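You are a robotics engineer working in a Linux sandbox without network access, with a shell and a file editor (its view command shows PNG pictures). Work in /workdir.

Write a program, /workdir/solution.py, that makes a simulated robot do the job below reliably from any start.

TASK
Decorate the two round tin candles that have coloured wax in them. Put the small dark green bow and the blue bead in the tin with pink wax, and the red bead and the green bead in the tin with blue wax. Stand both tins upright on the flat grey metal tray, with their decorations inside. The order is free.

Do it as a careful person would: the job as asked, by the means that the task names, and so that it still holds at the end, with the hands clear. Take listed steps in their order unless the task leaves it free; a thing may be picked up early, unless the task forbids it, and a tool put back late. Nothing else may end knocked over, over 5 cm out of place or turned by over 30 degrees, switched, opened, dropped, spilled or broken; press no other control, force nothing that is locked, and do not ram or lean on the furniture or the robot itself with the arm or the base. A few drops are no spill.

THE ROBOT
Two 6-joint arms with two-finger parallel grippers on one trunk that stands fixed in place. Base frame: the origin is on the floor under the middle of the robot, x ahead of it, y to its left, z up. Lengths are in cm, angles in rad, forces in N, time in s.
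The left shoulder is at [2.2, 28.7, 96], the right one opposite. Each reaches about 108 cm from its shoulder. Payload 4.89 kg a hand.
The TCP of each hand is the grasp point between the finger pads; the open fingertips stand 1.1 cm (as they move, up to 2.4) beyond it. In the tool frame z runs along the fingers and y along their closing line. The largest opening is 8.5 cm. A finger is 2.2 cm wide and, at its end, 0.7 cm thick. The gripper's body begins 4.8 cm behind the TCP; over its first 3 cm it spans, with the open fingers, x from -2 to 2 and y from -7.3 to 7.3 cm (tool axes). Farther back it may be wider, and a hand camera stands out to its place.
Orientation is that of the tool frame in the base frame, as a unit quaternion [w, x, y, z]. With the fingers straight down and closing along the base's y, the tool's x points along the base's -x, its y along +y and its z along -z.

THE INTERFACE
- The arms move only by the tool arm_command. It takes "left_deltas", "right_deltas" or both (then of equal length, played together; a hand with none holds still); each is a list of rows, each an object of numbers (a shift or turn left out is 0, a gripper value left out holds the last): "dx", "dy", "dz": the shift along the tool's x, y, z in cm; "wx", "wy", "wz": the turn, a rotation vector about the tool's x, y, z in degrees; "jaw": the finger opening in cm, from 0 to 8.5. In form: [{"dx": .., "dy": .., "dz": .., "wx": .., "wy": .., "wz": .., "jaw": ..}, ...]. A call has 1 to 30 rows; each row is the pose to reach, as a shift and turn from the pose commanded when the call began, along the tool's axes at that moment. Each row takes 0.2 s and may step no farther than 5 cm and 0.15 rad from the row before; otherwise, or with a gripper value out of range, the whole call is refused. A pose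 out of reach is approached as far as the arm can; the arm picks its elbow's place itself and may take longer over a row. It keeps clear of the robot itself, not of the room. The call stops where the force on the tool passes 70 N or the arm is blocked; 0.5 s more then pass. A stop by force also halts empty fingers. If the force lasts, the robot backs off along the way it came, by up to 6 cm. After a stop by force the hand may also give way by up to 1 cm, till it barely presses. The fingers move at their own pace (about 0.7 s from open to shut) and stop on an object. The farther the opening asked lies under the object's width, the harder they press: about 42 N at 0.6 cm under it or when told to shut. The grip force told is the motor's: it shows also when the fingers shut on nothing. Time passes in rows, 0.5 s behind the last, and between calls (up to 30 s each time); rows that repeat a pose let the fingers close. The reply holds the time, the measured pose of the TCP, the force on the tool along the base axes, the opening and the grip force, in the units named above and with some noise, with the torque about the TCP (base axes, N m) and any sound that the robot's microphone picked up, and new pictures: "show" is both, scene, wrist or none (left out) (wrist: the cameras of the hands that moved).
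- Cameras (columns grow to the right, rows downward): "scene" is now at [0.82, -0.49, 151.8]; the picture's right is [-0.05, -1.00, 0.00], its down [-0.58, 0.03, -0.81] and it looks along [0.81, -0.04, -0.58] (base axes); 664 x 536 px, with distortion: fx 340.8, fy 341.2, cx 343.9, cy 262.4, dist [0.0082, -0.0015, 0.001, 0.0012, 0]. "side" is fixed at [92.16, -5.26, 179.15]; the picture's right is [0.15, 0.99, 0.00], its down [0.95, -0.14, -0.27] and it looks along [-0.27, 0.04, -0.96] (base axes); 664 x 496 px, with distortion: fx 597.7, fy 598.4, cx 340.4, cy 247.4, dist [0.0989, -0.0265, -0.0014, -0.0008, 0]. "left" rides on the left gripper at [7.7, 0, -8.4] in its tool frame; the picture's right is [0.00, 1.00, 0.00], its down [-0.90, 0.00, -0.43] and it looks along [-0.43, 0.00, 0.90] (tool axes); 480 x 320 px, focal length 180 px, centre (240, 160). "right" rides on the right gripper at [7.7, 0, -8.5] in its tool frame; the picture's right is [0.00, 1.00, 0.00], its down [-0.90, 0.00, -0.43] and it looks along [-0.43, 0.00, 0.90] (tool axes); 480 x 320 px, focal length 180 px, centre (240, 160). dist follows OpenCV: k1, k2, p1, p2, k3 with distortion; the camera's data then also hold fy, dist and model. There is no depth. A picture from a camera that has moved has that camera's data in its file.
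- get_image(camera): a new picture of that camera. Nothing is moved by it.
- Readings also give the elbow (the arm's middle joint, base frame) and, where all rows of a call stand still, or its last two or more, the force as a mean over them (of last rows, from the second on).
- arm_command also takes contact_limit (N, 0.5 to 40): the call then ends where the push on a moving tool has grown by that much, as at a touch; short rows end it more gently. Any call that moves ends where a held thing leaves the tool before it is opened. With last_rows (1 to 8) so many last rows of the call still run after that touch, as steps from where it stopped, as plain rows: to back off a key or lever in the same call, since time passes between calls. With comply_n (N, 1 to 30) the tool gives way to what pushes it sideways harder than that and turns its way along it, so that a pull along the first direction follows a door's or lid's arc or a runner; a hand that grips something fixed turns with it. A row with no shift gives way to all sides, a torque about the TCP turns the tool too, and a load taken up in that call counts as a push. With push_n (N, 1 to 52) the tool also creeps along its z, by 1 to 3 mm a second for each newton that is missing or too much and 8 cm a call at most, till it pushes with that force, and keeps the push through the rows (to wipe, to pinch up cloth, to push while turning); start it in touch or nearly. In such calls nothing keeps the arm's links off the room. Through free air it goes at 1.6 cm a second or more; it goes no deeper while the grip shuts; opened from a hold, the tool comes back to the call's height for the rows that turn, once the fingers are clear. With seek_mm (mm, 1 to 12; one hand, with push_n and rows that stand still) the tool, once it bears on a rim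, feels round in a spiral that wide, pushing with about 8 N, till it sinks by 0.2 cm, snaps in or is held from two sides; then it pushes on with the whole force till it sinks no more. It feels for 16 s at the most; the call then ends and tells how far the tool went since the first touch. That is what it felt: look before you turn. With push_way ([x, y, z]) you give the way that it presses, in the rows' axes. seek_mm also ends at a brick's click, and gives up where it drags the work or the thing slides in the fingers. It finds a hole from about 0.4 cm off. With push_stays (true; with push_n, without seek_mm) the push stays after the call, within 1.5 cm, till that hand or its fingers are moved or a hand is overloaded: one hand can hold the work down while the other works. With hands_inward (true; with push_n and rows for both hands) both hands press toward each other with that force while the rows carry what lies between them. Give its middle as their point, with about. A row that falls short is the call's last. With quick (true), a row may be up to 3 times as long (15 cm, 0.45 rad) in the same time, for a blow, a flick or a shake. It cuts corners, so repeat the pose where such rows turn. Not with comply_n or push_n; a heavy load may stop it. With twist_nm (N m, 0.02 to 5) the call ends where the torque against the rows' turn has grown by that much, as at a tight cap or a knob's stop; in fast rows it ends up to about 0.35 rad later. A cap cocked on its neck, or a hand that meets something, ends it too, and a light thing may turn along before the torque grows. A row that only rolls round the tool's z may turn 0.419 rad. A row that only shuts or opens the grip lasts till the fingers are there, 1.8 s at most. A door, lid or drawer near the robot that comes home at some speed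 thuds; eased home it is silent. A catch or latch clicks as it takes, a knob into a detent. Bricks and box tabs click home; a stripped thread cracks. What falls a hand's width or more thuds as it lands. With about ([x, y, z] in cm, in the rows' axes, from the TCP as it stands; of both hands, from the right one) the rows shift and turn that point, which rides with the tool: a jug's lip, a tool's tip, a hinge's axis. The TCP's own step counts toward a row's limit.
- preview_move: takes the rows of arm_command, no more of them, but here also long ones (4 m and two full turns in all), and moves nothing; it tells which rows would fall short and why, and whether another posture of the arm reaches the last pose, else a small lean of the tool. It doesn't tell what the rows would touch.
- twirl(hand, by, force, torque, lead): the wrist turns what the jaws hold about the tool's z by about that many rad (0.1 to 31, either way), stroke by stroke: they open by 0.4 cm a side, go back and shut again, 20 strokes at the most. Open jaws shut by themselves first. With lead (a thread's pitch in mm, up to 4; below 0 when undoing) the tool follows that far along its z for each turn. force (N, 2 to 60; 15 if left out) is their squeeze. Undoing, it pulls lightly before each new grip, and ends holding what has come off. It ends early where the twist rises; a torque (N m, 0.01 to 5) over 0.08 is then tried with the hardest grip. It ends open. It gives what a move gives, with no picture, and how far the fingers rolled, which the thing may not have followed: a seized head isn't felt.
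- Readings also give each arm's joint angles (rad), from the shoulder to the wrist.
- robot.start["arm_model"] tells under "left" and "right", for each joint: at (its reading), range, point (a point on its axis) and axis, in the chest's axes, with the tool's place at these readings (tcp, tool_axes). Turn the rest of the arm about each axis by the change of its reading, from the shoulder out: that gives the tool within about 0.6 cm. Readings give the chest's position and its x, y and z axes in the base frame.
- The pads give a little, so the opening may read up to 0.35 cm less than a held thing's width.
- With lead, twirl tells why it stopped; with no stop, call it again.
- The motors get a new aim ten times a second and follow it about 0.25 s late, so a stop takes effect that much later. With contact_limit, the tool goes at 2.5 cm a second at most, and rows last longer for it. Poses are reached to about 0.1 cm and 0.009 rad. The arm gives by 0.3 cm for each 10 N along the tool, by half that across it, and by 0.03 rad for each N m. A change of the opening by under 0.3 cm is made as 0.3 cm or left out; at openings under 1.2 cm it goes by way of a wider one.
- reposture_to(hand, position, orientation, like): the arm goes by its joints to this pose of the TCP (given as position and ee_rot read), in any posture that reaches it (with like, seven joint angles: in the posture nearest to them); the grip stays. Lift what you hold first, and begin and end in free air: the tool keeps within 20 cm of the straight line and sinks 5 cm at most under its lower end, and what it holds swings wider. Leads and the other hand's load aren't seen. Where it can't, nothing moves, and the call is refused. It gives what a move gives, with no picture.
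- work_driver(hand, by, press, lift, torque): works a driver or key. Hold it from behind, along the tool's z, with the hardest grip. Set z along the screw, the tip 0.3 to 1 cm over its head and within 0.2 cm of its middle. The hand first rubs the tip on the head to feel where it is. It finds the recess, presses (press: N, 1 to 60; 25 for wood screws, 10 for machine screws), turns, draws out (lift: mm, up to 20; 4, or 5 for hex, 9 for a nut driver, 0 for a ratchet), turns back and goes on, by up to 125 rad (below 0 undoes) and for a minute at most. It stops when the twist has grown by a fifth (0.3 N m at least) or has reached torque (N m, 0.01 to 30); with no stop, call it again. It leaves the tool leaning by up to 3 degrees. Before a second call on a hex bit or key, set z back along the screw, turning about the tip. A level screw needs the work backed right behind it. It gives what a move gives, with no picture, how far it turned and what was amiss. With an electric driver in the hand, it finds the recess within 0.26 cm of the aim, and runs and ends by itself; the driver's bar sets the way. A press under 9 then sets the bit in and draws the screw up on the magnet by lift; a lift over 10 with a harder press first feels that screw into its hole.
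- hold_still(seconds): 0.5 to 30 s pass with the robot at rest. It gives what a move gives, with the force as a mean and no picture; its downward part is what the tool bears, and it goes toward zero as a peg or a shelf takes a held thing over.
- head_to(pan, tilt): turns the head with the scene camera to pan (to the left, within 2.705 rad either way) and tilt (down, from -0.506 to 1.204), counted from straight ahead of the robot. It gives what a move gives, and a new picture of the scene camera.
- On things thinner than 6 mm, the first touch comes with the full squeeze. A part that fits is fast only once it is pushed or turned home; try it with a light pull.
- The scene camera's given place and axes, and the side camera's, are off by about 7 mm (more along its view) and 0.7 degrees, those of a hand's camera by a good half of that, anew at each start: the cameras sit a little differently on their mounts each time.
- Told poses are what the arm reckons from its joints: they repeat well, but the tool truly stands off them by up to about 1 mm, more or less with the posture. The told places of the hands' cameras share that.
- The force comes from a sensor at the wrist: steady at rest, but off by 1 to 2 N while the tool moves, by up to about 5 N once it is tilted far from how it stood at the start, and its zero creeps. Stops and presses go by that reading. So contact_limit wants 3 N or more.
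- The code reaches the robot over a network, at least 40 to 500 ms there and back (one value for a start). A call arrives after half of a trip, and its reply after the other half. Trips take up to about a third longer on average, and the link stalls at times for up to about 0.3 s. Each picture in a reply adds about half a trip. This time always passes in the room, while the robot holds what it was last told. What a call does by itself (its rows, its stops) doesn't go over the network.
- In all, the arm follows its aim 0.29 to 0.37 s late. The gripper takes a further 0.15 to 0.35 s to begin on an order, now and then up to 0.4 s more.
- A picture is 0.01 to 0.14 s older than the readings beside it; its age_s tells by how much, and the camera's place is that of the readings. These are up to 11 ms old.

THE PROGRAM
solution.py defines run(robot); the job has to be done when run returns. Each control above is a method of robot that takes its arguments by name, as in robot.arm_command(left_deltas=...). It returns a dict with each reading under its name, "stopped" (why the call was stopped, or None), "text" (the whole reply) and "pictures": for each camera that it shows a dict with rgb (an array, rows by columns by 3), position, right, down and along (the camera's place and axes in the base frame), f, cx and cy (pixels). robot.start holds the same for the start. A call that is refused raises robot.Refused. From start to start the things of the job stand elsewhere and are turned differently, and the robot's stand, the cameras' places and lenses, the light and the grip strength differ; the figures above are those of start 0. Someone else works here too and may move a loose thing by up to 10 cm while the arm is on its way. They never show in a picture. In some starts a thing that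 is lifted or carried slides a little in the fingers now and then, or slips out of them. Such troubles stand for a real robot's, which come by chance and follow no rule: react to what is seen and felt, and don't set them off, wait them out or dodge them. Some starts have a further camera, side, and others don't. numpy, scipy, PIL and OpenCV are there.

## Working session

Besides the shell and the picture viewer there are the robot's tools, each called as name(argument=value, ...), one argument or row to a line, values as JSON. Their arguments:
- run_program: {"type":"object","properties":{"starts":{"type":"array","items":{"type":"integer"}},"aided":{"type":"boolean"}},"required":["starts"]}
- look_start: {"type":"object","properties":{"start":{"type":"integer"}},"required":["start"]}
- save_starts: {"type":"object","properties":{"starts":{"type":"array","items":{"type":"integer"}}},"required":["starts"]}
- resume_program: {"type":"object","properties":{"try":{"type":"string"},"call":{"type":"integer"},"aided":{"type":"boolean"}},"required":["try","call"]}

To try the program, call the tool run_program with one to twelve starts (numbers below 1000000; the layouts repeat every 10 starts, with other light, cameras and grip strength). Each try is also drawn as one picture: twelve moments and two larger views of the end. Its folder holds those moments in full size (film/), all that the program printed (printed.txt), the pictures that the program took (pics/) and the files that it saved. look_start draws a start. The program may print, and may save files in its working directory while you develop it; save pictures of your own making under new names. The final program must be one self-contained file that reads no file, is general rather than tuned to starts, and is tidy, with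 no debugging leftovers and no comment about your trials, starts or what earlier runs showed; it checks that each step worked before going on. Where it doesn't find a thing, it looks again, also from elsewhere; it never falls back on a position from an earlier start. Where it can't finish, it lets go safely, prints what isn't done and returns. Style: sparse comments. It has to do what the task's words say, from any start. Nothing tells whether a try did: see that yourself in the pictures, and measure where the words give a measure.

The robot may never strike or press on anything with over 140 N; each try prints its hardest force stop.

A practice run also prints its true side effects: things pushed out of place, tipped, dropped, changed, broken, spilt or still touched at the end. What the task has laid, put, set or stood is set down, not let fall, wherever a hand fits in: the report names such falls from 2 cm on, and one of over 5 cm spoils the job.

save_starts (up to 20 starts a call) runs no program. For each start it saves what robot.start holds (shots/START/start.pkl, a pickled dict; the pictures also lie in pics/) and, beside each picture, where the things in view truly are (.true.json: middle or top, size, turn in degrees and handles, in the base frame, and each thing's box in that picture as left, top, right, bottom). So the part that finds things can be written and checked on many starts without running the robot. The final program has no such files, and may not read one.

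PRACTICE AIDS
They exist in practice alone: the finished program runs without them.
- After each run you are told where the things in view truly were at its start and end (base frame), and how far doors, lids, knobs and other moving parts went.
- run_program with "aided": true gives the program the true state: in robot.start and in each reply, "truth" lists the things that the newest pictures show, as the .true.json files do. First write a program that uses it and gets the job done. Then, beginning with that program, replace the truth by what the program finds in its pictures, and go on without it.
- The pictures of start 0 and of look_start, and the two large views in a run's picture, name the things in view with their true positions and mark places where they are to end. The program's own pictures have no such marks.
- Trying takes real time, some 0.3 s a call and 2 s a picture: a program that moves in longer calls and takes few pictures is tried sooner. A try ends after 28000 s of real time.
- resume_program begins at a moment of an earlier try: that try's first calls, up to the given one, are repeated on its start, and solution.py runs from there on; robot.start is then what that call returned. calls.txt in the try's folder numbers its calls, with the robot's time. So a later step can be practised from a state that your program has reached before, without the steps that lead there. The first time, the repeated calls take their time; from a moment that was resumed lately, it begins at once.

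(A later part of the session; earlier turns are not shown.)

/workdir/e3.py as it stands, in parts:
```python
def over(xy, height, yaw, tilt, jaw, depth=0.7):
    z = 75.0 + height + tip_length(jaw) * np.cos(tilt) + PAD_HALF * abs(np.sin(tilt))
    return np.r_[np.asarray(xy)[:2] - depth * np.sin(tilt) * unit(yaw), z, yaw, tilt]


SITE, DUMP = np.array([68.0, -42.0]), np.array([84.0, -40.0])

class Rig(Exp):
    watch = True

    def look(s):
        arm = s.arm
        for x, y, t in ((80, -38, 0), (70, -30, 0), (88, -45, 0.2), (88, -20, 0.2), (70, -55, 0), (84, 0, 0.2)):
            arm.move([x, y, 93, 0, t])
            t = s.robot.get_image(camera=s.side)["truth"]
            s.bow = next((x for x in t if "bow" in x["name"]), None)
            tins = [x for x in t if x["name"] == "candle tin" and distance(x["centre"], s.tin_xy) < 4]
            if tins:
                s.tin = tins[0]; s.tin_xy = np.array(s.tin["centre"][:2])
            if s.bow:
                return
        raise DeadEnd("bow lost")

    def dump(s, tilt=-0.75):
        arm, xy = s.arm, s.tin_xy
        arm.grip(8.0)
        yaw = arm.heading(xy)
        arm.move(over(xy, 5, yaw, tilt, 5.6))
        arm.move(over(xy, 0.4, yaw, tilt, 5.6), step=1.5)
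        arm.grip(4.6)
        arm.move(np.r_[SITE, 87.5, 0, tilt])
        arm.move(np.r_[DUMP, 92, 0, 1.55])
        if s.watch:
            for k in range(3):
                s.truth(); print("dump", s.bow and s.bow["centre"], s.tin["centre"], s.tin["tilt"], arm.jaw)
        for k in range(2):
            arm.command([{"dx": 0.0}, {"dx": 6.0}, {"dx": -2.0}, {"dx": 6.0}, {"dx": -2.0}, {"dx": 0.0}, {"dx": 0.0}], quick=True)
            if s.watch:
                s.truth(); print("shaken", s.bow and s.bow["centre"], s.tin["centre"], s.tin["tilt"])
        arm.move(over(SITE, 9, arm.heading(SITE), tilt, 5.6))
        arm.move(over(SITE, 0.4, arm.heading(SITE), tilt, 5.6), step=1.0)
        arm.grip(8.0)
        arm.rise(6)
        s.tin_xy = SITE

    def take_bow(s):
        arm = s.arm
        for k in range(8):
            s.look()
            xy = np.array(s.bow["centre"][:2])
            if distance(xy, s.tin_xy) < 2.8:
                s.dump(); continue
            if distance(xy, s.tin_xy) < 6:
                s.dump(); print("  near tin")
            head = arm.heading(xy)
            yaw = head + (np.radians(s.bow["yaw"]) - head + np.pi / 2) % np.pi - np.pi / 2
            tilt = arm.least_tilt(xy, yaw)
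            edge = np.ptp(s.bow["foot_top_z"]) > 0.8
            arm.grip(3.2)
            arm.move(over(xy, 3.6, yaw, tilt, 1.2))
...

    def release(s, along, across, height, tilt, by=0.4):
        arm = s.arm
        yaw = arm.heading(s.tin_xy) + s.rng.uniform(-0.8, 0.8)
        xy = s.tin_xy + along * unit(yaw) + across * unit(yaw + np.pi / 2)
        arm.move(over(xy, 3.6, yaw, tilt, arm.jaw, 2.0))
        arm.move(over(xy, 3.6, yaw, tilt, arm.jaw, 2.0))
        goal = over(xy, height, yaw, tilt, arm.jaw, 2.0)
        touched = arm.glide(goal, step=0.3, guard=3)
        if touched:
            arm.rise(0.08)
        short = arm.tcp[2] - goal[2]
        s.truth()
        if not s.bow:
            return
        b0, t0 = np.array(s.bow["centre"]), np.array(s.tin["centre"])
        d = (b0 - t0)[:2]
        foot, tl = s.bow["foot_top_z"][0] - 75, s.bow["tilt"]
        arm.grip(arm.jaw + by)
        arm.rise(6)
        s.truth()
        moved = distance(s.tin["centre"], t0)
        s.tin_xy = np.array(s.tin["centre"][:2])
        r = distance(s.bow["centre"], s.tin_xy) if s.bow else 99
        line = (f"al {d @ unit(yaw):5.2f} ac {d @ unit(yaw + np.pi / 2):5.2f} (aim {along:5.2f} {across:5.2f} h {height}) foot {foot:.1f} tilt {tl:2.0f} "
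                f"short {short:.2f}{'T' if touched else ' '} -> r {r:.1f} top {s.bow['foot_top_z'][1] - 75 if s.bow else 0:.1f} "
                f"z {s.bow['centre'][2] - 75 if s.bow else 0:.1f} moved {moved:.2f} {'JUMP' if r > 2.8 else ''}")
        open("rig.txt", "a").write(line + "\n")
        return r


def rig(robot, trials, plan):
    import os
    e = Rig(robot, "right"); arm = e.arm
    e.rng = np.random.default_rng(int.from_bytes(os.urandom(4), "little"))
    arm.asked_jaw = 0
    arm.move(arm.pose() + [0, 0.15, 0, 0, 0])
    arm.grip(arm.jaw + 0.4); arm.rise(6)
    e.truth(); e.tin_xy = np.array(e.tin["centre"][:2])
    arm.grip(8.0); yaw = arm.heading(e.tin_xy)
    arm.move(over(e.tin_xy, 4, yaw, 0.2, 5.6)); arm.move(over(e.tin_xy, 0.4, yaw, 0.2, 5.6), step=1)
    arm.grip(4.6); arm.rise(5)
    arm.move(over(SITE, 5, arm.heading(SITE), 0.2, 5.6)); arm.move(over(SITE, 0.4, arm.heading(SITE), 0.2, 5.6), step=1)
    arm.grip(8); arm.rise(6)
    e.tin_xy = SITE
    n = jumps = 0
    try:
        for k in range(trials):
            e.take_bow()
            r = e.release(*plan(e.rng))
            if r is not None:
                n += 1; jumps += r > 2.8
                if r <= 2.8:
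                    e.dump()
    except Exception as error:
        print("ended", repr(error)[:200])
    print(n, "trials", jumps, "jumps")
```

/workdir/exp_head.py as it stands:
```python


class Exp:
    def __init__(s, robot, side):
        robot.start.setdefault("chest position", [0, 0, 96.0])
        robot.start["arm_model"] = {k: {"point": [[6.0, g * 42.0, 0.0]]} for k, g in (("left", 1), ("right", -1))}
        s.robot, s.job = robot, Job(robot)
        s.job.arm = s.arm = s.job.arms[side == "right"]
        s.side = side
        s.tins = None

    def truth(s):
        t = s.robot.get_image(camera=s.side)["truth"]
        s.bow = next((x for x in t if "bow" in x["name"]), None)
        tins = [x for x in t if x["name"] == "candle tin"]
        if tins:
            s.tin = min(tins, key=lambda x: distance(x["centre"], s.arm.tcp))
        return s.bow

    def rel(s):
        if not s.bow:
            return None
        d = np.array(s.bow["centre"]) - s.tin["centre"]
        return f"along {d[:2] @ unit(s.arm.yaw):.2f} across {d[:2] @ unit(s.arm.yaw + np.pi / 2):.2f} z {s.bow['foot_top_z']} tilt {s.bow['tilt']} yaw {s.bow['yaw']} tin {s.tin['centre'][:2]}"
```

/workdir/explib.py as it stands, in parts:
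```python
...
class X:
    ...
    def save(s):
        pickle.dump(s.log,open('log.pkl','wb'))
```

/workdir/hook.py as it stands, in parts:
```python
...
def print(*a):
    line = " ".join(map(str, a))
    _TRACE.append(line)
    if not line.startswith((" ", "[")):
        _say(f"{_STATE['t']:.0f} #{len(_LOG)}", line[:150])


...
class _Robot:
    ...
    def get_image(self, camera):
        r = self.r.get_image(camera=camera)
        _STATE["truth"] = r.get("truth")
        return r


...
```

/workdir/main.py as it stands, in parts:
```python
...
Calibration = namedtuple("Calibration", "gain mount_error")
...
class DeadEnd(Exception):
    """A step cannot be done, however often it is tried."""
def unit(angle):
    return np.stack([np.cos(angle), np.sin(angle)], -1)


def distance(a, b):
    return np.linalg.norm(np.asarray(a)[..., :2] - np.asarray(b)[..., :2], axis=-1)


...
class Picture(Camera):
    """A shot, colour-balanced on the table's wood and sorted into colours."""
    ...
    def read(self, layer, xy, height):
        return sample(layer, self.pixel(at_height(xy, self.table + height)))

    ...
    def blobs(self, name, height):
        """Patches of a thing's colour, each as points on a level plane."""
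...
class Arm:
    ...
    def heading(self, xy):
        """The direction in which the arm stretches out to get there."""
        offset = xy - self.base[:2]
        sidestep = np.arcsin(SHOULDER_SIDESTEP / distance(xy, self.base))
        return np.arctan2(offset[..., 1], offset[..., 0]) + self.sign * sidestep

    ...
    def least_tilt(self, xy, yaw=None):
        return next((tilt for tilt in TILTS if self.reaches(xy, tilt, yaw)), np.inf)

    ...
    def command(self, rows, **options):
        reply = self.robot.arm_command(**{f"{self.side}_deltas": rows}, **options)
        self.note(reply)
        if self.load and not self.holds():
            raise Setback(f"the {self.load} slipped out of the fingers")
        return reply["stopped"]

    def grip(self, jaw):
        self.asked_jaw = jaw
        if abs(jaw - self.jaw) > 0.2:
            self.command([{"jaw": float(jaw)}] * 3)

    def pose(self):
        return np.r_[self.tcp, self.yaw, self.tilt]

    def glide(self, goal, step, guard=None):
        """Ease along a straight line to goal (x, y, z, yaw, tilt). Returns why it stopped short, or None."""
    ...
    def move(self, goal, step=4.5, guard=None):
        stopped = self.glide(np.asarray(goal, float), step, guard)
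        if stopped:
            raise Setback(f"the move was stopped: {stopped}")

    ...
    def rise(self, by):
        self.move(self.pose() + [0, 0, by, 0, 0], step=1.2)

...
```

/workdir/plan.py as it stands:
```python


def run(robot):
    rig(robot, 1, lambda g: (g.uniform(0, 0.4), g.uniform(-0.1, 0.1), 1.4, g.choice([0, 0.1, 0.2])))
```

```bash
cd /workdir && cat runs/049*/rig.txt; python3 - <<'E'
import glob,json
from PIL import Image, ImageDraw
fs=[f for f in sorted(glob.glob('runs/049_start2016/pics/*right.png'))][2:8]
m=Image.new('RGB',(3*480,2*320))
for i,f in enumerate(fs):
    im=Image.open(f).convert('RGB'); j=json.load(open(f[:-4]+'.json'))
    ImageDraw.Draw(im).text((3,3),f.split('/')[-1]+' '+str(j['position']),fill=(255,255,0))
    m.paste(im,((i%3)*480,(i//3)*320))
m.save('v/a.png')
E
```

```text
cat: 'runs/049*/rig.txt': No such file or directory
```

View /workdir/v/a.png

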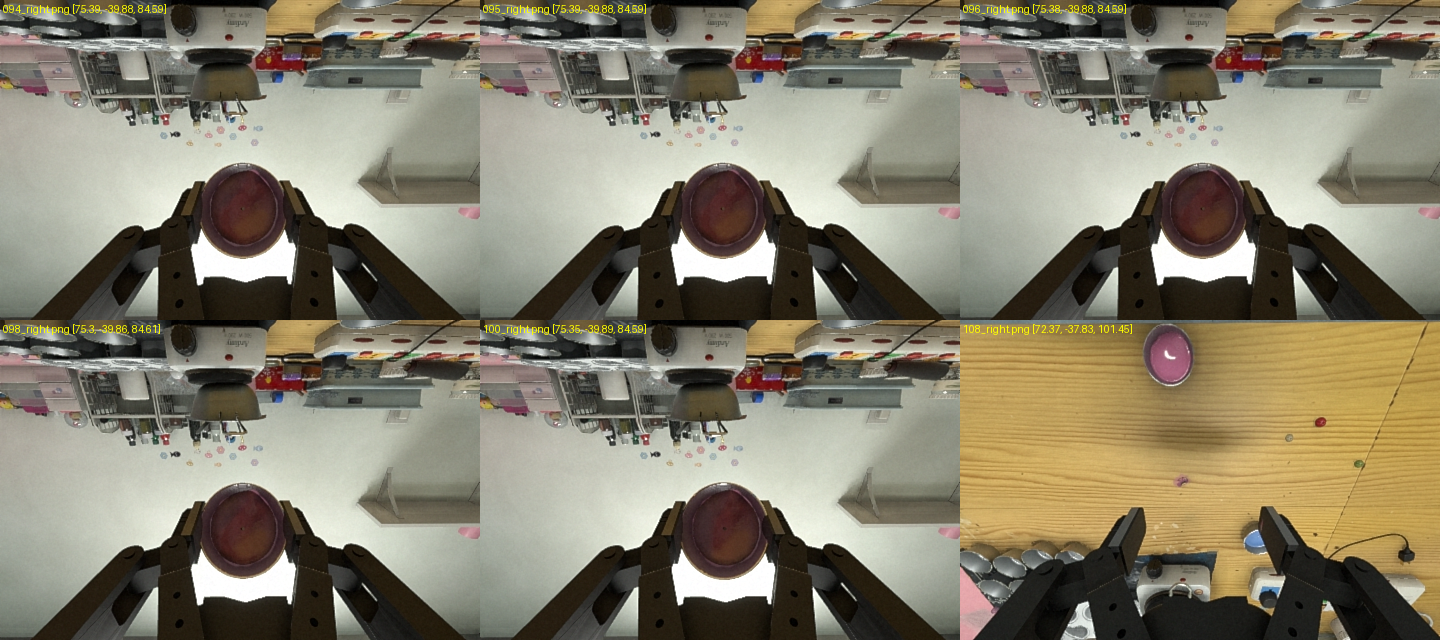

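```bash
cd /workdir && python3 - <<'E'
s=open('e3.py').read()
a=s.index("    def look(s):"); b=s.index("    def dump(s")
s=s[:a]+'''    def spot(s):
        arm = s.arm
        r = s.robot.get_image(camera=s.side)
        s.bow = next((x for x in r["truth"] if "bow" in x["name"]), None)
        tins = [x for x in r["truth"] if x["name"] == "candle tin" and distance(x["centre"], s.tin_xy) < 4]
        if tins:
            s.tin = tins[0]; s.tin_xy = np.array(s.tin["centre"][:2])
        if s.bow:
            return None
        shot = dict(r["pictures"][s.side], tcp=arm.tcp, tool=arm.tool, jaw=arm.jaw, load=None)
        p = Picture(shot, Calibration(np.ones(3, np.float32), np.zeros(3)), 75.0)
        hue, sat, val = cv2.split(cv2.cvtColor(p.rgb, cv2.COLOR_RGB2HSV))
        p.colours["x"] = ((hue > 290) | (hue < 8)) & (sat > 0.15) & (val > 0.15)
        best = [q for q in p.blobs("x", 0.3) if 0.8 < np.ptp(q, axis=0).max() < 3.5 and 62 < q.mean(0)[0] < 99 and -62 < q.mean(0)[1]
                and distance(q.mean(0), s.tin_xy) > 4 and distance(q.mean(0), (75.8, -21.1)) > 2]
        return max(best, key=len, default=None)

    def look(s):
        arm = s.arm
        for x, y, t in ((80, -38, 0), (70, -30, 0), (88, -45, 0.2), (88, -20, 0.2), (70, -55, 0), (84, 0, 0.2)):
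            arm.move([x, y, 91, 0, t])
            q = s.spot()
            if q is not None:
                xy = q.mean(0)
                arm.move([*xy, 81, arm.heading(xy), arm.least_tilt(xy)])
                q = s.spot()
                if q is not None:
                    w, v = np.linalg.eigh(np.cov(q.T))
                    s.bow = dict(centre=[*q.mean(0), 75.2], yaw=np.degrees(np.arctan2(v[1, 1], v[0, 1])), foot_top_z=[0, 0.5], guess=True)
                    open("rig.txt", "a").write("  guessed\\n")
            if s.bow:
                return
        raise DeadEnd("bow lost")

'''+s[b:]
s=s.replace("watch = True","watch = False").replace("for k in range(2):\n            arm.command([{\"dx\"","for k in range(0):\n            arm.command([{\"dx\"").replace("np.r_[DUMP, 92, 0, 1.55]","np.r_[DUMP, 88.5, 0, 1.5]").replace("np.array([84.0, -40.0])","np.array([76.0, -40.0])")
s=s.replace("""        if not s.bow:
            return
        b0""","""        if not s.bow:
            open("rig.txt", "a").write("  unseen in hand\\n")
            s.bow = dict(centre=[*xy, 0], foot_top_z=[0, 0], tilt=0)
        b0""")
s=s.replace("r = distance(s.bow[\"centre\"], s.tin_xy) if s.bow else 99","r = distance(s.bow[\"centre\"], s.tin_xy) if s.bow else -1")
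open('e3.py','w').write(s)
E
sed -i 's/rig(robot, 1/rig(robot, 4/' plan.py; cat main.py exp_head.py e3.py plan.py > solution.py
```

```text
(no output)
```

resume_program(
  try="040_start2016",
  call=48,
  aided=true,
)

```text
start 2016: the program ran to its end; ended at 417 s after 134 calls; force stops 0; side effects: none; picture: runs/050_start2016/film.png
truly, at the start (base frame, cm): green resin bow middle [75.6, -16.5, 75.2], turned 169.0 degrees; candle tin middle [90.6, -0.2, 76.3], turned -127.0 degrees; blue glass bead middle [69.1, -5.1, 75.7], turned -52.0 degrees; cooling tray middle [74.2, 20.6, 75.6], turned -70.0 degrees; red glass bead middle [75.8, -21.1, 75.7], turned 83.0 degrees; candle tin middle [96.2, -27.4, 76.3], turned 90.0 degrees; green glass bead middle [82.1, -13.3, 75.6], turned 98.0 degrees; cream glass bead middle [78.0, -25.0, 75.5], turned -90.0 degrees; kitchen scale tare button middle [93.9, 27.5, 76.9], slid to -0.0 (shut 0.0, open 0.2)
truly, at the end (base frame, cm): candle tin middle [68.0, -42.0, 76.3], turned -162.0 degrees; blue glass bead middle [69.1, -5.1, 75.7], turned -52.0 degrees; cooling tray middle [74.2, 20.6, 75.6], turned -70.0 degrees; red glass bead middle [75.8, -21.1, 75.7], turned 83.0 degrees; candle tin middle [96.2, -27.4, 76.3], turned 90.0 degrees; green glass bead middle [82.1, -13.3, 75.6], turned 98.0 degrees; cream glass bead middle [78.0, -25.0, 75.5], turned -90.0 degrees; hot plate dial middle [102.5, -47.1, 77.8], turned to 0.0 degrees (shut 0.0, open 243.0); candle tin middle [102.5, -56.2, 76.3], turned -90.0 degrees; candle tin middle [100.9, -62.8, 76.3], turned -90.0 degrees; steel stirring spoon middle [109.3, -44.8, 85.7], turned 43.0 degrees; candle tin middle [100.5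, -68.9, 76.3], turned -90.0 degrees; hot plate middle [111.0, -43.4, 78.5], turned -91.0 degrees; steel melting pot middle [107.8, -43.3, 85.0], turned -81.0 degrees; blue socket button middle [107.6, -20.8, 78.1], slid to -0.0 (shut 0.0, open 0.3)
truly, parts that move: kitchen scale tare button slides from 0 (shut) to 2 (open) mm: -0 at the start, -0 to -0 on the way, -0 at the end; red socket button slides from 0 (shut) to 3 (open) mm: -0 at the start, -0 to -0 on the way, -0 at the end; orange socket button slides from 0 (shut) to 3 (open) mm: -0 at the start, -0 to -0 on the way, -0 at the end; green socket button slides from 0 (shut) to 3 (open) mm: -0 at the start, -0 to -0 on the way, -0 at the end; yellow socket button slides from 0 (shut) to 3 (open) mm: -0 at the start, -0 to -0 on the way, -0 at the end; blue socket button slides from 0 (shut) to 3 (open) mm: -0 at the start, -0 to -0 on the way, -0 at the end; glue gun trigger turns from 0 (shut) to 20 (open) degrees: -0 at the start, -0 to -0 on the way, -0 at the end; hot plate dial turns from 0 (shut) to 243 (open) degrees: 0 at the start, 0 to 0 on the way, 0 at the end
4 trials 0 jumps
```

```bash
cd /workdir && cat runs/050*/rig.txt; python3 - <<'E'
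import glob,json
from PIL import Image, ImageDraw
fs=[f for f in sorted(glob.glob('runs/050_start2016/pics/*right.png'))][2:11]
m=Image.new('RGB',(3*480,3*320))
for i,f in enumerate(fs):
    im=Image.open(f).convert('RGB'); j=json.load(open(f[:-4]+'.json'))
    ImageDraw.Draw(im).text((3,3),f.split('/')[-1]+' '+str(j['position']),fill=(255,255,0))
    m.paste(im,((i%3)*480,(i//3)*320))
m.save('v/a.png')
E
```

```text
  guessed
  unseen in hand
al  0.17 ac  0.03 (aim  0.17  0.03 h 1.4) foot -75.0 tilt  0 short 0.21T -> r -1.0 top 0.0 z 0.0 moved 0.10 
  guessed
  unseen in hand
al  0.24 ac -0.05 (aim  0.24 -0.05 h 1.4) foot -75.0 tilt  0 short 0.22T -> r -1.0 top 0.0 z 0.0 moved 0.10 
  guessed
  unseen in hand
al  0.36 ac  0.10 (aim  0.36  0.10 h 1.4) foot -75.0 tilt  0 short 0.04  -> r -1.0 top 0.0 z 0.0 moved 0.10 
  guessed
  unseen in hand
al  0.20 ac  0.03 (aim  0.20  0.03 h 1.4) foot -75.0 tilt  0 short 0.02  -> r -1.0 top 0.0 z 0.0 moved 0.00 
```

View /workdir/v/a.png

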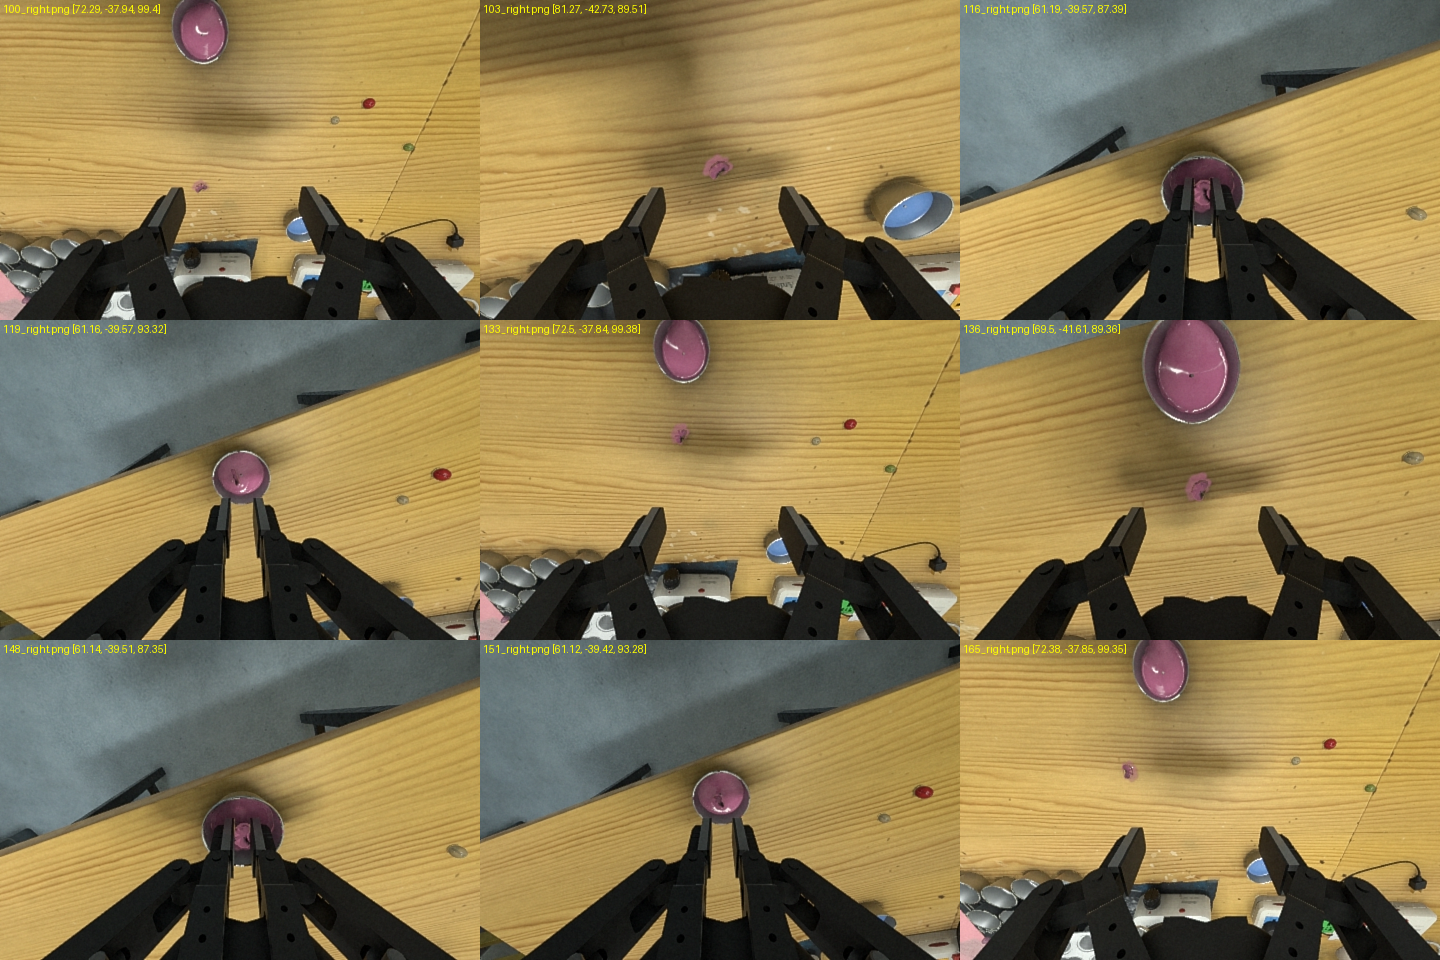

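```bash
cd /workdir && python3 - <<'E'
s=open('e3.py').read()
s=s.replace("np.array([68.0, -42.0]), np.array([76.0, -40.0])","np.array([74.0, -35.0]), np.array([70.0, -48.0])")
s=s.replace("""        arm.move(np.r_[SITE, 87.5, 0, tilt])
""","""        arm.move(np.r_[SITE - [2, 0], 85.5, 0, tilt])
""").replace("over(SITE, 9, arm.heading(SITE), tilt, 5.6)","over(SITE - [2, 0], 8, arm.heading(SITE), tilt, 5.6)")
s=s.replace("""        arm.move(over(SITE, 0.4, arm.heading(SITE), tilt, 5.6), step=1.0)""","""        arm.move(over(SITE, 0.4, arm.heading(SITE), tilt, 5.6), step=1.5)""")
s=s.replace("""                    open("rig.txt", "a").write("  guessed\\n")\n""","")
s=s.replace("((80, -38, 0), (70, -30, 0), (88, -45, 0.2)","((80, -45, 0), (70, -30, 0), (86, -45, 0.2)")
a=s.index("    def release(s"); b=s.index("def rig(")
s=s[:a]+'''    def release(s, tag, along, across, height, tilt, by=0.4):
        arm = s.arm
        yaw = arm.heading(s.tin_xy) + s.rng.uniform(-0.8, 0.8)
        xy = s.tin_xy + along * unit(yaw) + across * unit(yaw + np.pi / 2)
        arm.move(over(xy, 3.6, yaw, tilt, arm.jaw, 2.0))
        arm.move(over(xy, 3.6, yaw, tilt, arm.jaw, 2.0))
        goal = over(xy, height, yaw, tilt, arm.jaw, 2.0)
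        touched = arm.glide(goal, step=0.15, guard=3)
        if touched:
            arm.rise(0.08)
        short, t0, jaw = arm.tcp[2] - goal[2], s.tin_xy, arm.jaw
        arm.grip(arm.jaw + by)
        arm.rise(4)
        arm.move([*(s.tin_xy + [4, 0]), 91, 0, 0])
        q = s.spot()
        out = q.mean(0) if q is not None else s.bow["centre"][:2] if s.bow and distance(s.bow["centre"], s.tin_xy) > 2.8 else None
        line = (f"{tag} al {along:5.2f} ac {across:5.2f} tilt {tilt:.2f} jaw {jaw:.2f} h {height + short:.2f}{'T' if touched else ' '} "
                f"moved {distance(s.tin_xy, t0):.2f} {'JUMP ' + str(np.round(out)) if out is not None else ''}")
        open("rig.txt", "a").write("\\n" + line)
        return 0 if out is None else 9


'''+s[b:]
s=s.replace("""            s.look()
            xy = np.array(s.bow["centre"][:2])
""","""            s.look()
            xy = np.array(s.bow["centre"][:2])
            open("rig.txt", "a").write(f" @{xy[0]:.0f},{xy[1]:.0f}")
""")
s=s.replace("""    e.tin_xy = SITE
    n =""","""    e.tin_xy = SITE
    e.dump()
    n =""")
open('e3.py','w').write(s)
E
cat > plan.py <<'E'


def run(robot):
    rig(robot, 40, lambda g: ("G0", g.uniform(0.1, 0.3), g.uniform(-0.08, 0.08), 1.4, 0.21))
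E
cat main.py exp_head.py e3.py plan.py > solution.py
```

```text
(no output)
```

resume_program(
  try="040_start2016",
  call=48,
  aided=true,
)

```text
start 2016: the program ran to its end; ended at 187 s after 34 calls; force stops 0; side effects: bow on the floor; picture: runs/051_start2016/film.png
truly, at the start (base frame, cm): green resin bow middle [75.6, -16.5, 75.2], turned 169.0 degrees; candle tin middle [90.6, -0.2, 76.3], turned -127.0 degrees; blue glass bead middle [69.1, -5.1, 75.7], turned -52.0 degrees; cooling tray middle [74.2, 20.6, 75.6], turned -70.0 degrees; red glass bead middle [75.8, -21.1, 75.7], turned 83.0 degrees; candle tin middle [96.2, -27.4, 76.3], turned 90.0 degrees; green glass bead middle [82.1, -13.3, 75.6], turned 98.0 degrees; cream glass bead middle [78.0, -25.0, 75.5], turned -90.0 degrees; kitchen scale tare button middle [93.9, 27.5, 76.9], slid to -0.0 (shut 0.0, open 0.2)
truly, at the end (base frame, cm): candle tin middle [73.9, -35.0, 76.3], turned -157.0 degrees; blue glass bead middle [69.1, -5.1, 75.7], turned -52.0 degrees; cooling tray middle [74.2, 20.6, 75.6], turned -70.0 degrees; red glass bead middle [75.8, -21.1, 75.7], turned 83.0 degrees; candle tin middle [96.2, -27.4, 76.3], turned 90.0 degrees; green glass bead middle [82.1, -13.3, 75.6], turned 98.0 degrees; glue gun plug middle [101.3, 3.2, 75.7], turned -70.0 degrees; red socket button middle [109.0, -3.9, 78.1], slid to -0.0 (shut 0.0, open 0.3); orange socket button middle [109.4, 1.7, 78.1], slid to -0.0 (shut 0.0, open 0.3); glue gun cord middle [107.6, -7.7, 76.3]; green socket button middle [108.5, -9.6, 78.1], slid to -0.0 (shut 0.0, open 0.3); cream glass bead middle [78.0, -25.0, 75.5], turned -90.0 degrees; yellow socket button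 middle [108.1, -15.2, 78.1], slid to -0.0 (shut 0.0, open 0.3); power strip middle [110.4, -9.2, 76.5], turned -95.0 degrees; kitchen scale tare button middle [93.9, 27.5, 76.9], slid to -0.0 (shut 0.0, open 0.2); blue socket button middle [107.6, -20.8, 78.1], slid to -0.0 (shut 0.0, open 0.3)
truly, parts that move: kitchen scale tare button slides from 0 (shut) to 2 (open) mm: -0 at the start, -0 to -0 on the way, -0 at the end; red socket button slides from 0 (shut) to 3 (open) mm: -0 at the start, -0 to -0 on the way, -0 at the end; orange socket button slides from 0 (shut) to 3 (open) mm: -0 at the start, -0 to -0 on the way, -0 at the end; green socket button slides from 0 (shut) to 3 (open) mm: -0 at the start, -0 to -0 on the way, -0 at the end; yellow socket button slides from 0 (shut) to 3 (open) mm: -0 at the start, -0 to -0 on the way, -0 at the end; blue socket button slides from 0 (shut) to 3 (open) mm: -0 at the start, -0 to -0 on the way, -0 at the end; glue gun trigger turns from 0 (shut) to 20 (open) degrees: -0 at the start, -0 to -0 on the way, -0 at the end; hot plate dial turns from 0 (shut) to 243 (open) degrees: 0 at the start, 0 to 0 on the way, 0 at the end
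ended DeadEnd('bow lost')
0 trials 0 jumps
```

```bash
cd /workdir; cat runs/051*/rig.txt
```

```text
cat: 'runs/051*/rig.txt': No such file or directory
```

```bash
cd /workdir && python3 - <<'E'
s=open('e3.py').read()
s=s.replace("np.array([74.0, -35.0]), np.array([70.0, -48.0])","np.array([73.0, -34.0]), np.array([80.0, -47.0])")
s=s.replace("""        arm.move(np.r_[DUMP, 88.5, 0, 1.5])
""","""        arm.move(np.r_[DUMP, 86.5, 0, 0.55])
        arm.move(np.r_[DUMP, 86.5, 0, 1.35])
""")
open('e3.py','w').write(s)
E
cat main.py exp_head.py e3.py plan.py > solution.py
```

```text
(no output)
```

resume_program(
  try="040_start2016",
  call=48,
  aided=true,
)

```text
start 2016: the program ran to its end; ended at 187 s after 35 calls; force stops 0; side effects: none; picture: runs/052_start2016/film.png
truly, at the start (base frame, cm): green resin bow middle [75.6, -16.5, 75.2], turned 169.0 degrees; candle tin middle [90.6, -0.2, 76.3], turned -127.0 degrees; blue glass bead middle [69.1, -5.1, 75.7], turned -52.0 degrees; cooling tray middle [74.2, 20.6, 75.6], turned -70.0 degrees; red glass bead middle [75.8, -21.1, 75.7], turned 83.0 degrees; candle tin middle [96.2, -27.4, 76.3], turned 90.0 degrees; green glass bead middle [82.1, -13.3, 75.6], turned 98.0 degrees; cream glass bead middle [78.0, -25.0, 75.5], turned -90.0 degrees; kitchen scale tare button middle [93.9, 27.5, 76.9], slid to -0.0 (shut 0.0, open 0.2)
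truly, at the end (base frame, cm): candle tin middle [73.0, -34.0, 76.3], turned -151.0 degrees; blue glass bead middle [69.1, -5.1, 75.7], turned -52.0 degrees; cooling tray middle [74.2, 20.6, 75.6], turned -70.0 degrees; red glass bead middle [75.8, -21.1, 75.7], turned 83.0 degrees; candle tin middle [96.2, -27.4, 76.3], turned 90.0 degrees; green glass bead middle [82.1, -13.3, 75.6], turned 98.0 degrees; glue gun plug middle [101.3, 3.2, 75.7], turned -70.0 degrees; red socket button middle [109.0, -3.9, 78.1], slid to -0.0 (shut 0.0, open 0.3); orange socket button middle [109.4, 1.7, 78.1], slid to -0.0 (shut 0.0, open 0.3); glue gun cord middle [107.6, -7.7, 76.3]; green socket button middle [108.5, -9.6, 78.1], slid to -0.0 (shut 0.0, open 0.3); cream glass bead middle [78.0, -25.0, 75.5], turned -90.0 degrees; yellow socket button middle [108.1, -15.2, 78.1], slid to -0.0 (shut 0.0, open 0.3); power strip middle [110.4, -9.2, 76.5], turned -95.0 degrees; kitchen scale tare button middle [93.9, 27.5, 76.9], slid to -0.0 (shut 0.0, open 0.2); blue socket button middle [107.6, -20.8, 78.1], slid to -0.0 (shut 0.0, open 0.3)
truly, parts that move: kitchen scale tare button slides from 0 (shut) to 2 (open) mm: -0 at the start, -0 to -0 on the way, -0 at the end; red socket button slides from 0 (shut) to 3 (open) mm: -0 at the start, -0 to -0 on the way, -0 at the end; orange socket button slides from 0 (shut) to 3 (open) mm: -0 at the start, -0 to -0 on the way, -0 at the end; green socket button slides from 0 (shut) to 3 (open) mm: -0 at the start, -0 to -0 on the way, -0 at the end; yellow socket button slides from 0 (shut) to 3 (open) mm: -0 at the start, -0 to -0 on the way, -0 at the end; blue socket button slides from 0 (shut) to 3 (open) mm: -0 at the start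, -0 to -0 on the way, -0 at the end; glue gun trigger turns from 0 (shut) to 20 (open) degrees: -0 at the start, -0 to -0 on the way, -0 at the end; hot plate dial turns from 0 (shut) to 243 (open) degrees: 0 at the start, 0 to 0 on the way, 0 at the end
ended DeadEnd('bow lost')
0 trials 0 jumps
```

```bash
cd /workdir; cat runs/052*/rig.txt
```

```text
cat: 'runs/052*/rig.txt': No such file or directory
```

```bash
cd /workdir && python3 - <<'E'
import glob,json
from PIL import Image, ImageDraw
fs=[f for f in sorted(glob.glob('runs/052_start2016/pics/*right.png'))][-6:]
m=Image.new('RGB',(3*480,2*320))
for i,f in enumerate(fs):
    im=Image.open(f).convert('RGB'); j=json.load(open(f[:-4]+'.json'))
    ImageDraw.Draw(im).text((3,3),f.split('/')[-1]+' '+str(j['position']),fill=(255,255,0))
    m.paste(im,((i%3)*480,(i//3)*320))
m.save('v/a.png')
E
```

```text
(no output)
```

View /workdir/v/a.png

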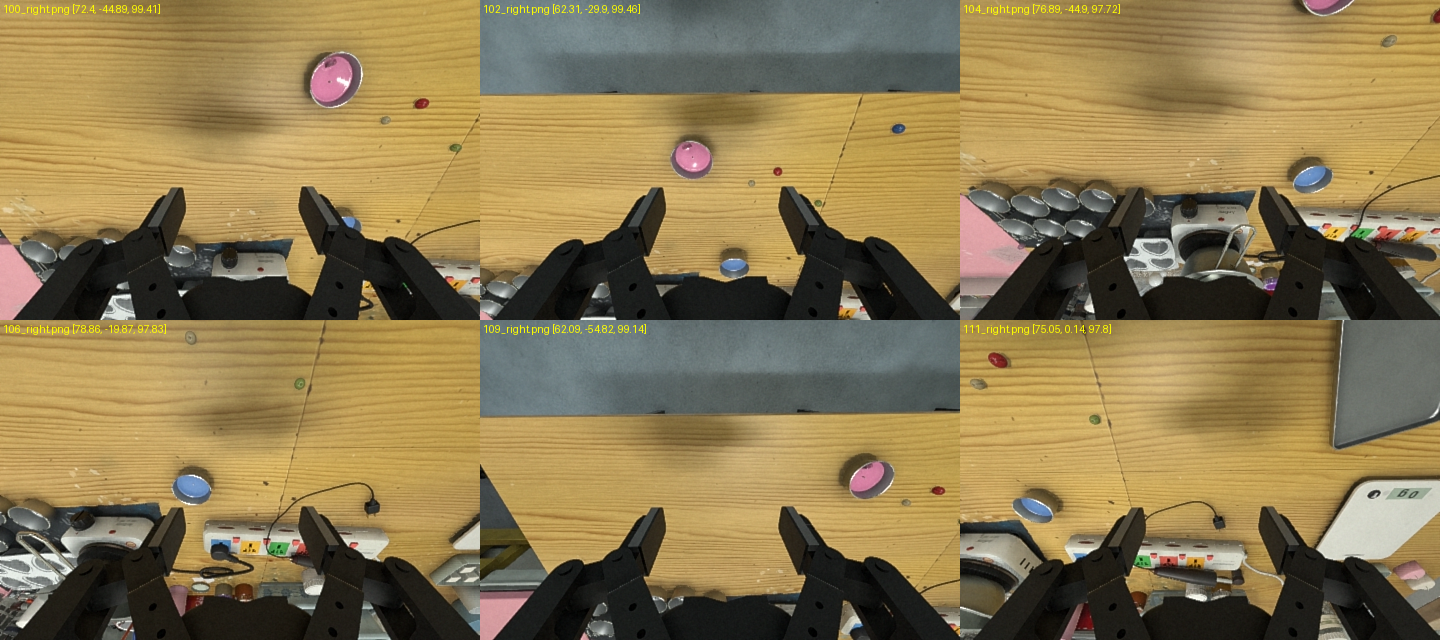

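```bash
cd /workdir && python3 - <<'E'
s=open('e3.py').read()
s=s.replace("""        arm.move(np.r_[DUMP, 86.5, 0, 0.55])
        arm.move(np.r_[DUMP, 86.5, 0, 1.35])
""","""        arm.move(np.r_[DUMP, 87.5, 0, 0.9])
        arm.move(np.r_[DUMP, 87.5, 0, 1.55])
""").replace("np.array([80.0, -47.0])","np.array([78.0, -47.0])")
s=s.replace("""            s.look()
            xy = np.array""","""            try:
                s.look()
            except DeadEnd:
                open("rig.txt", "a").write(" lost")
                if k >= 2:
                    raise
                s.dump(); continue
            xy = np.array""")
open('e3.py','w').write(s)
E
cat main.py exp_head.py e3.py plan.py > solution.py
```

```text
(no output)
```

resume_program(
  try="040_start2016",
  call=48,
  aided=true,
)

```text
start 2016: the program ran to its end; ended at 353 s after 107 calls; force stops 0; side effects: bow on the floor; picture: runs/053_start2016/film.png
truly, at the start (base frame, cm): green resin bow middle [75.6, -16.5, 75.2], turned 169.0 degrees; candle tin middle [90.6, -0.2, 76.3], turned -127.0 degrees; blue glass bead middle [69.1, -5.1, 75.7], turned -52.0 degrees; cooling tray middle [74.2, 20.6, 75.6], turned -70.0 degrees; red glass bead middle [75.8, -21.1, 75.7], turned 83.0 degrees; candle tin middle [96.2, -27.4, 76.3], turned 90.0 degrees; green glass bead middle [82.1, -13.3, 75.6], turned 98.0 degrees; cream glass bead middle [78.0, -25.0, 75.5], turned -90.0 degrees; kitchen scale tare button middle [93.9, 27.5, 76.9], slid to -0.0 (shut 0.0, open 0.2)
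truly, at the end (base frame, cm): candle tin middle [73.0, -33.9, 76.3], turned -156.0 degrees; blue glass bead middle [69.1, -5.1, 75.7], turned -52.0 degrees; cooling tray middle [74.2, 20.6, 75.6], turned -70.0 degrees; red glass bead middle [75.8, -21.1, 75.7], turned 83.0 degrees; candle tin middle [96.2, -27.4, 76.3], turned 90.0 degrees; green glass bead middle [82.1, -13.3, 75.6], turned 98.0 degrees; glue gun plug middle [101.3, 3.2, 75.7], turned -70.0 degrees; red socket button middle [109.0, -3.9, 78.1], slid to -0.0 (shut 0.0, open 0.3); orange socket button middle [109.4, 1.7, 78.1], slid to -0.0 (shut 0.0, open 0.3); glue gun cord middle [107.6, -7.7, 76.3]; green socket button middle [108.5, -9.6, 78.1], slid to -0.0 (shut 0.0, open 0.3); cream glass bead middle [78.0, -25.0, 75.5], turned -90.0 degrees; yellow socket button middle [108.1, -15.2, 78.1], slid to -0.0 (shut 0.0, open 0.3); power strip middle [110.4, -9.2, 76.5], turned -95.0 degrees; kitchen scale tare button middle [93.9, 27.5, 76.9], slid to -0.0 (shut 0.0, open 0.2); blue socket button middle [107.6, -20.8, 78.1], slid to -0.0 (shut 0.0, open 0.3)
truly, parts that move: kitchen scale tare button slides from 0 (shut) to 2 (open) mm: -0 at the start, -0 to -0 on the way, -0 at the end; red socket button slides from 0 (shut) to 3 (open) mm: -0 at the start, -0 to -0 on the way, -0 at the end; orange socket button slides from 0 (shut) to 3 (open) mm: -0 at the start, -0 to -0 on the way, -0 at the end; green socket button slides from 0 (shut) to 3 (open) mm: -0 at the start, -0 to -0 on the way, -0 at the end; yellow socket button slides from 0 (shut) to 3 (open) mm: -0 at the start, -0 to -0 on the way, -0 at the end; blue socket button slides from 0 (shut) to 3 (open) mm: -0 at the start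, -0 to -0 on the way, -0 at the end; glue gun trigger turns from 0 (shut) to 20 (open) degrees: -0 at the start, -0 to -0 on the way, -0 at the end; hot plate dial turns from 0 (shut) to 243 (open) degrees: 0 at the start, 0 to 0 on the way, 0 at the end
ended DeadEnd('bow lost')
1 trials 0 jumps
```

```bash
cd /workdir; cat runs/053*/rig.txt
```

```text
 @73,-43
G0 al  0.14 ac -0.07 tilt 0.21 jaw 1.26 h 1.43  moved 0.10  lost lost lost
```

```bash
cd /workdir && grep -l "lies outside" runs/*/printed.txt; for f in $(grep -l "lies outside" runs/*/printed.txt); do d=$(dirname $f); echo == $d; cat $f | cut -c1-150; grep -n -A8 "lower_into pink" $d/trace.txt | cut -c1-170 | head -24; done; echo; for d in runs/03[0-8]_*; do [ -f $d/trace.txt ] && echo -n "$(basename $d): " && grep -m1 -A2 "lower_into pink" $d/trace.txt | sed -n 2p | cut -c1-130; done
```

```text
runs/012_start107/printed.txt
runs/023_start202/printed.txt
runs/038_start344/printed.txt
== runs/012_start107
127 #18 Trying again: the bow lies outside its tin
453 #51 Done: both tins stand on the tray with their decorations inside.
10:[85 #10] left lower_into pink tin blue bead
11-      98.4 [83.87, -1.39, 79.31] jaw 1.73 1.72 F [-0.3, -0.3, -0.3]  
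12-[100 #11] left check_tin pink tin
13-[106 #13] left check_sunk bow
14-[106 #13] left tour 
15-Trying again: the bow lies outside its tin
16-[127 #18] left decorate bow
17-[127 #18] left pick bow
18-      130.1 [75.01, 1.32, 82.61] jaw 3.5999999999999996 3.63 F [-0.7, -0.6, -0.5]  
--
21:[145 #20] left lower_into pink tin blue bead
22-      156.6 [83.81, -1.38, 79.38] jaw 1.73 1.72 F [-0.3, -1.0, -0.4]  
23-[158 #21] left check_tin pink tin
24-[161 #22] left decorate blue bead
25-[168 #22] right pick blue bead
26-      178.7 [80.6, -15.2, 82.58] jaw 3.0300000000000002 3.04 F [0.0, -0.9, -0.3]  
27-      186.3 [80.57, -15.33, 77.34] jaw None 3.04 F [0.0, -0.1, 0.6] stopped in row 10 (right hand): the force on the tool changed by as mu 
28-      190.1 [80.47, -15.33, 77.47] jaw 0.0 1.36 F [0.5, -0.4, 0.0]  
29:[192 #24] right lower_into pink tin bow
30-      203.5 [84.49, -1.37, 79.33] jaw 1.86 1.85 F [0.3, -0.1, 0.1]  
31-[205 #25] right check_tin pink tin
32-[209 #26] right decorate red bead
33-[209 #26] right pick red bead
34-      216.8 [75.67, -19.83, 82.63] jaw 3.0300000000000002 2.99 F [0.4, 0.1, -0.5]  
== runs/023_start202
145 #22 Trying again: the bow lies outside its tin
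458 #57 Done: both tins stand on the tray with their decorations inside.
11:[86 #10] left lower_into pink tin
12-      95.1 [79.54, 3.39, 80.17] jaw 1.74 1.76 F [0.1, 0.1, 0.2]  
13-[97 #11] left decorate bow
14-[97 #11] left check_tin pink tin
15-[103 #13] left survey 
16-[110 #13] right tour 
17-[126 #17] left tour 
18-[136 #21] left lies_about bow
19-Trying again: the bow lies outside its tin
--
26:[162 #24] left lower_into pink tin
27-      172.5 [80.29, 1.73, 80.05] jaw 2.5 2.48 F [-0.3, -0.4, 0.1]  
28-[174 #25] left decorate bow
29-[174 #25] left check_tin pink tin
30-[178 #26] left decorate blue bead
31-[178 #26] left put_in blue bead
32-[178 #26] left pick blue bead
33-      185.0 [63.94, 1.7, 82.69] jaw 3.0300000000000002 3.0 F [0.2, -0.2, -0.4]  
34-      192.9 [63.83, 1.65, 77.34] jaw None 3.0 F [0.2, -0.4, 0.8] stopped in row 11 (left hand): the force on the tool changed by as muc 
--
36:[198 #28] left lower_into pink tin
37-      210.8 [78.85, 2.35, 79.35] jaw 1.82 1.76 F [-0.2, 0.3, -0.1]  
38-[212 #29] left decorate blue bead
39-[212 #29] left check_tin pink tin
== runs/038_start344
238 #47 Going on: the bow is nowhere to be seen
509 #80 The bow lies outside its tin.
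614 #95 Done: both tins stand on the tray with their decorations inside.
13:[92 #10] right lower_into pink tin
14-      108.2 [91.35, -3.93, 79.0] jaw 1.63 1.64 F [-0.1, 0.1, 0.8]  
15-[110 #11] right decorate bow
16-[110 #11] right check_tin pink tin
17-[116 #13] right search bow
18-[116 #13] right tour 
19-[128 #17] right search bow
20-[134 #17] left tour 
21-[146 #21] left search bow
--
40:[268 #49] right lower_into pink tin
41-      288.8 [90.88, -4.08, 79.56] jaw 1.7600000000000002 1.79 F [0.2, 0.1, 0.5]  
42-[290 #50] right decorate blue bead
43-[290 #50] right check_tin pink tin
44-[296 #52] right decorate red bead
45-[296 #52] right put_in red bead
46-[296 #52] right pick red bead
47-      305.8 [67.8, -27.04, 82.65] jaw 3.0300000000000002 3.0 F [0.4, 0.6, -0.4]  
48-      314.0 [67.63, -27.31, 77.29] jaw None 3.0 F [0.2, -0.1, 0.8] stopped in row 12 (right hand): the force on the tool changed by as mu 
--
96:[539 #83] right lower_into pink tin
97-      551.9 [77.2, 13.28, 79.54] jaw None 0.48 F [0.0, -0.3, 1.6] stopped in row 18 (right hand): the force on the tool changed by as mu 
98-      554.3 [77.14, 13.3, 79.59] jaw 0.88 0.81 F [0.5, 0.0, 0.1]  
99-[556 #84] right decorate bow

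030_start207: 030_start211: 030_start212: 030_start215: 030_start219: 031_start206:       90.9 [90.28, -0.38, 79.07] jaw 1.65 1.63 F [0.0, -0.8, 0.2]  
031_start207:       157.9 [84.44, -1.6, 78.79] jaw 1.65 1.63 F [-0.7, 0.8, 0.2]  
031_start210:       134.5 [89.97, 1.72, 79.02] jaw 1.6400000000000001 1.65 F [0.1, 0.5, 0.1]  
031_start213:       111.5 [86.48, -7.13, 78.81] jaw 1.65 1.63 F [0.2, 0.0, -0.2]  
031_start214:       91.7 [91.55, -3.91, 79.0] jaw 1.6400000000000001 1.64 F [0.9, -0.1, 0.9]  
031_start219:       97.9 [87.94, -12.67, 78.89] jaw 1.62 1.67 F [-0.7, -0.5, 0.7]  
032_start217: inject bow [68. 14.]
032_start218: 032_start221: inject bow [86.  6.]
032_start222:       92.6 [79.4, 2.24, 79.04] jaw None 1.25 F [0.1, -0.1, 0.7] stopped in row 21 (right hand): the force on the tool changed by a
033_start218: 033_start220: inject bow [83. -1.]
033_start223: inject bow [88. -1.]
033_start224: inject bow [89. -9.]
033_start225:       86.8 [79.93, -4.61, 80.99] jaw 1.95 1.95 F [0.3, 0.0, 0.0]  
033_start226: inject bow [ 79. -10.]
038_start218:       123.4 [69.45, -8.29, 78.83] jaw 1.65 1.65 F [-0.9, 1.3, 0.4]  
038_start316:       104.8 [90.3, -0.35, 79.04] jaw 1.63 1.63 F [-0.2, 0.6, 0.4]  
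038_start317:       138.8 [84.36, -1.63, 78.77] jaw 1.6400000000000001 1.64 F [-0.5, 0.6, 0.2]  
038_start322:       111.5 [79.35, 2.36, 78.87] jaw 1.6400000000000001 1.63 F [0.2, -0.4, 0.1]  
038_start327:       122.2 [84.32, -1.57, 78.9] jaw 1.63 1.63 F [0.1, 0.8, 0.5]  
038_start328:       117.4 [69.42, -8.3, 78.84] jaw None 1.25 F [0.0, 0.0, 0.7] stopped in row 23 (right hand): the force on the tool changed by 
038_start344:       108.2 [91.35, -3.93, 79.0] jaw 1.63 1.64 F [-0.1, 0.1, 0.8]  
038_start350:       156.1 [89.96, 1.61, 78.97] jaw 1.63 1.65 F [0.1, -0.8, 0.2]  
```

```bash
cd /workdir && cat > e2.py <<'E'


def run(robot):
    import os
    rng = np.random.default_rng(int.from_bytes(os.urandom(4), "little"))
    e = Exp(robot, "right"); arm = e.arm
    arm.asked_jaw = 0
    p = arm.pose(); d = rng.uniform(-1, 1, 3) * [0.04, 0.03, 0.0]
    p[:3] += d
    t = arm.glide(p - [0, 0, 0.45, 0, 0], 0.05, guard=3)
    z = arm.tcp[2]
    arm.rise(0.08)
    e.truth(); print("before", d.round(2), bool(t), round(z, 2), arm.tcp, e.rel())
    arm.grip(arm.jaw + 0.4)
    arm.rise(5)
    e.truth(); print("after", e.rel())
    arm.move([42, -52, 100, 0, 0]); e.truth()
E
cat main.py exp_head.py e2.py > solution.py
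```

```text
(no output)
```

resume_program(
  try="040_start2016",
  call=48,
  aided=true,
)

```text
start 2016: the program ran to its end; ended at 127 s after 8 calls; force stops 0; side effects: none; picture: runs/054_start2016/film.png
truly, at the start (base frame, cm): green resin bow middle [75.6, -16.5, 75.2], turned 169.0 degrees; candle tin middle [90.6, -0.2, 76.3], turned -127.0 degrees; blue glass bead middle [69.1, -5.1, 75.7], turned -52.0 degrees; cooling tray middle [74.2, 20.6, 75.6], turned -70.0 degrees; red glass bead middle [75.8, -21.1, 75.7], turned 83.0 degrees; candle tin middle [96.2, -27.4, 76.3], turned 90.0 degrees; green glass bead middle [82.1, -13.3, 75.6], turned 98.0 degrees; cream glass bead middle [78.0, -25.0, 75.5], turned -90.0 degrees; kitchen scale tare button middle [93.9, 27.5, 76.9], slid to -0.0 (shut 0.0, open 0.2)
truly, at the end (base frame, cm): candle tin middle [90.6, -0.2, 76.3], turned -127.0 degrees; blue glass bead middle [69.1, -5.1, 75.7], turned -52.0 degrees; cooling tray middle [74.2, 20.6, 75.6], turned -70.0 degrees; candle tin middle [96.2, -27.4, 76.3], turned 90.0 degrees; green glass bead middle [82.1, -13.3, 75.6], turned 98.0 degrees
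truly, parts that move: kitchen scale tare button slides from 0 (shut) to 2 (open) mm: -0 at the start, -0 to -0 on the way, -0 at the end; red socket button slides from 0 (shut) to 3 (open) mm: -0 at the start, -0 to -0 on the way, -0 at the end; orange socket button slides from 0 (shut) to 3 (open) mm: -0 at the start, -0 to -0 on the way, -0 at the end; green socket button slides from 0 (shut) to 3 (open) mm: -0 at the start, -0 to -0 on the way, -0 at the end; yellow socket button slides from 0 (shut) to 3 (open) mm: -0 at the start, -0 to -0 on the way, -0 at the end; blue socket button slides from 0 (shut) to 3 (open) mm: -0 at the start, -0 to -0 on the way, -0 at the end; glue gun trigger turns from 0 (shut) to 20 (open) degrees: -0 at the start, -0 to -0 on the way, -0 at the end
before [-0.01 -0.   -0.  ] True 78.77 [90.29 -0.33 78.78] along 0.19 across -0.06 z [76.2, 77.1] tilt 12 yaw -162.0 tin [90.6, -0.2]
after along 0.73 across -0.03 z [75.4, 77.1] tilt 41 yaw -157.0 tin [90.6, -0.2]
```

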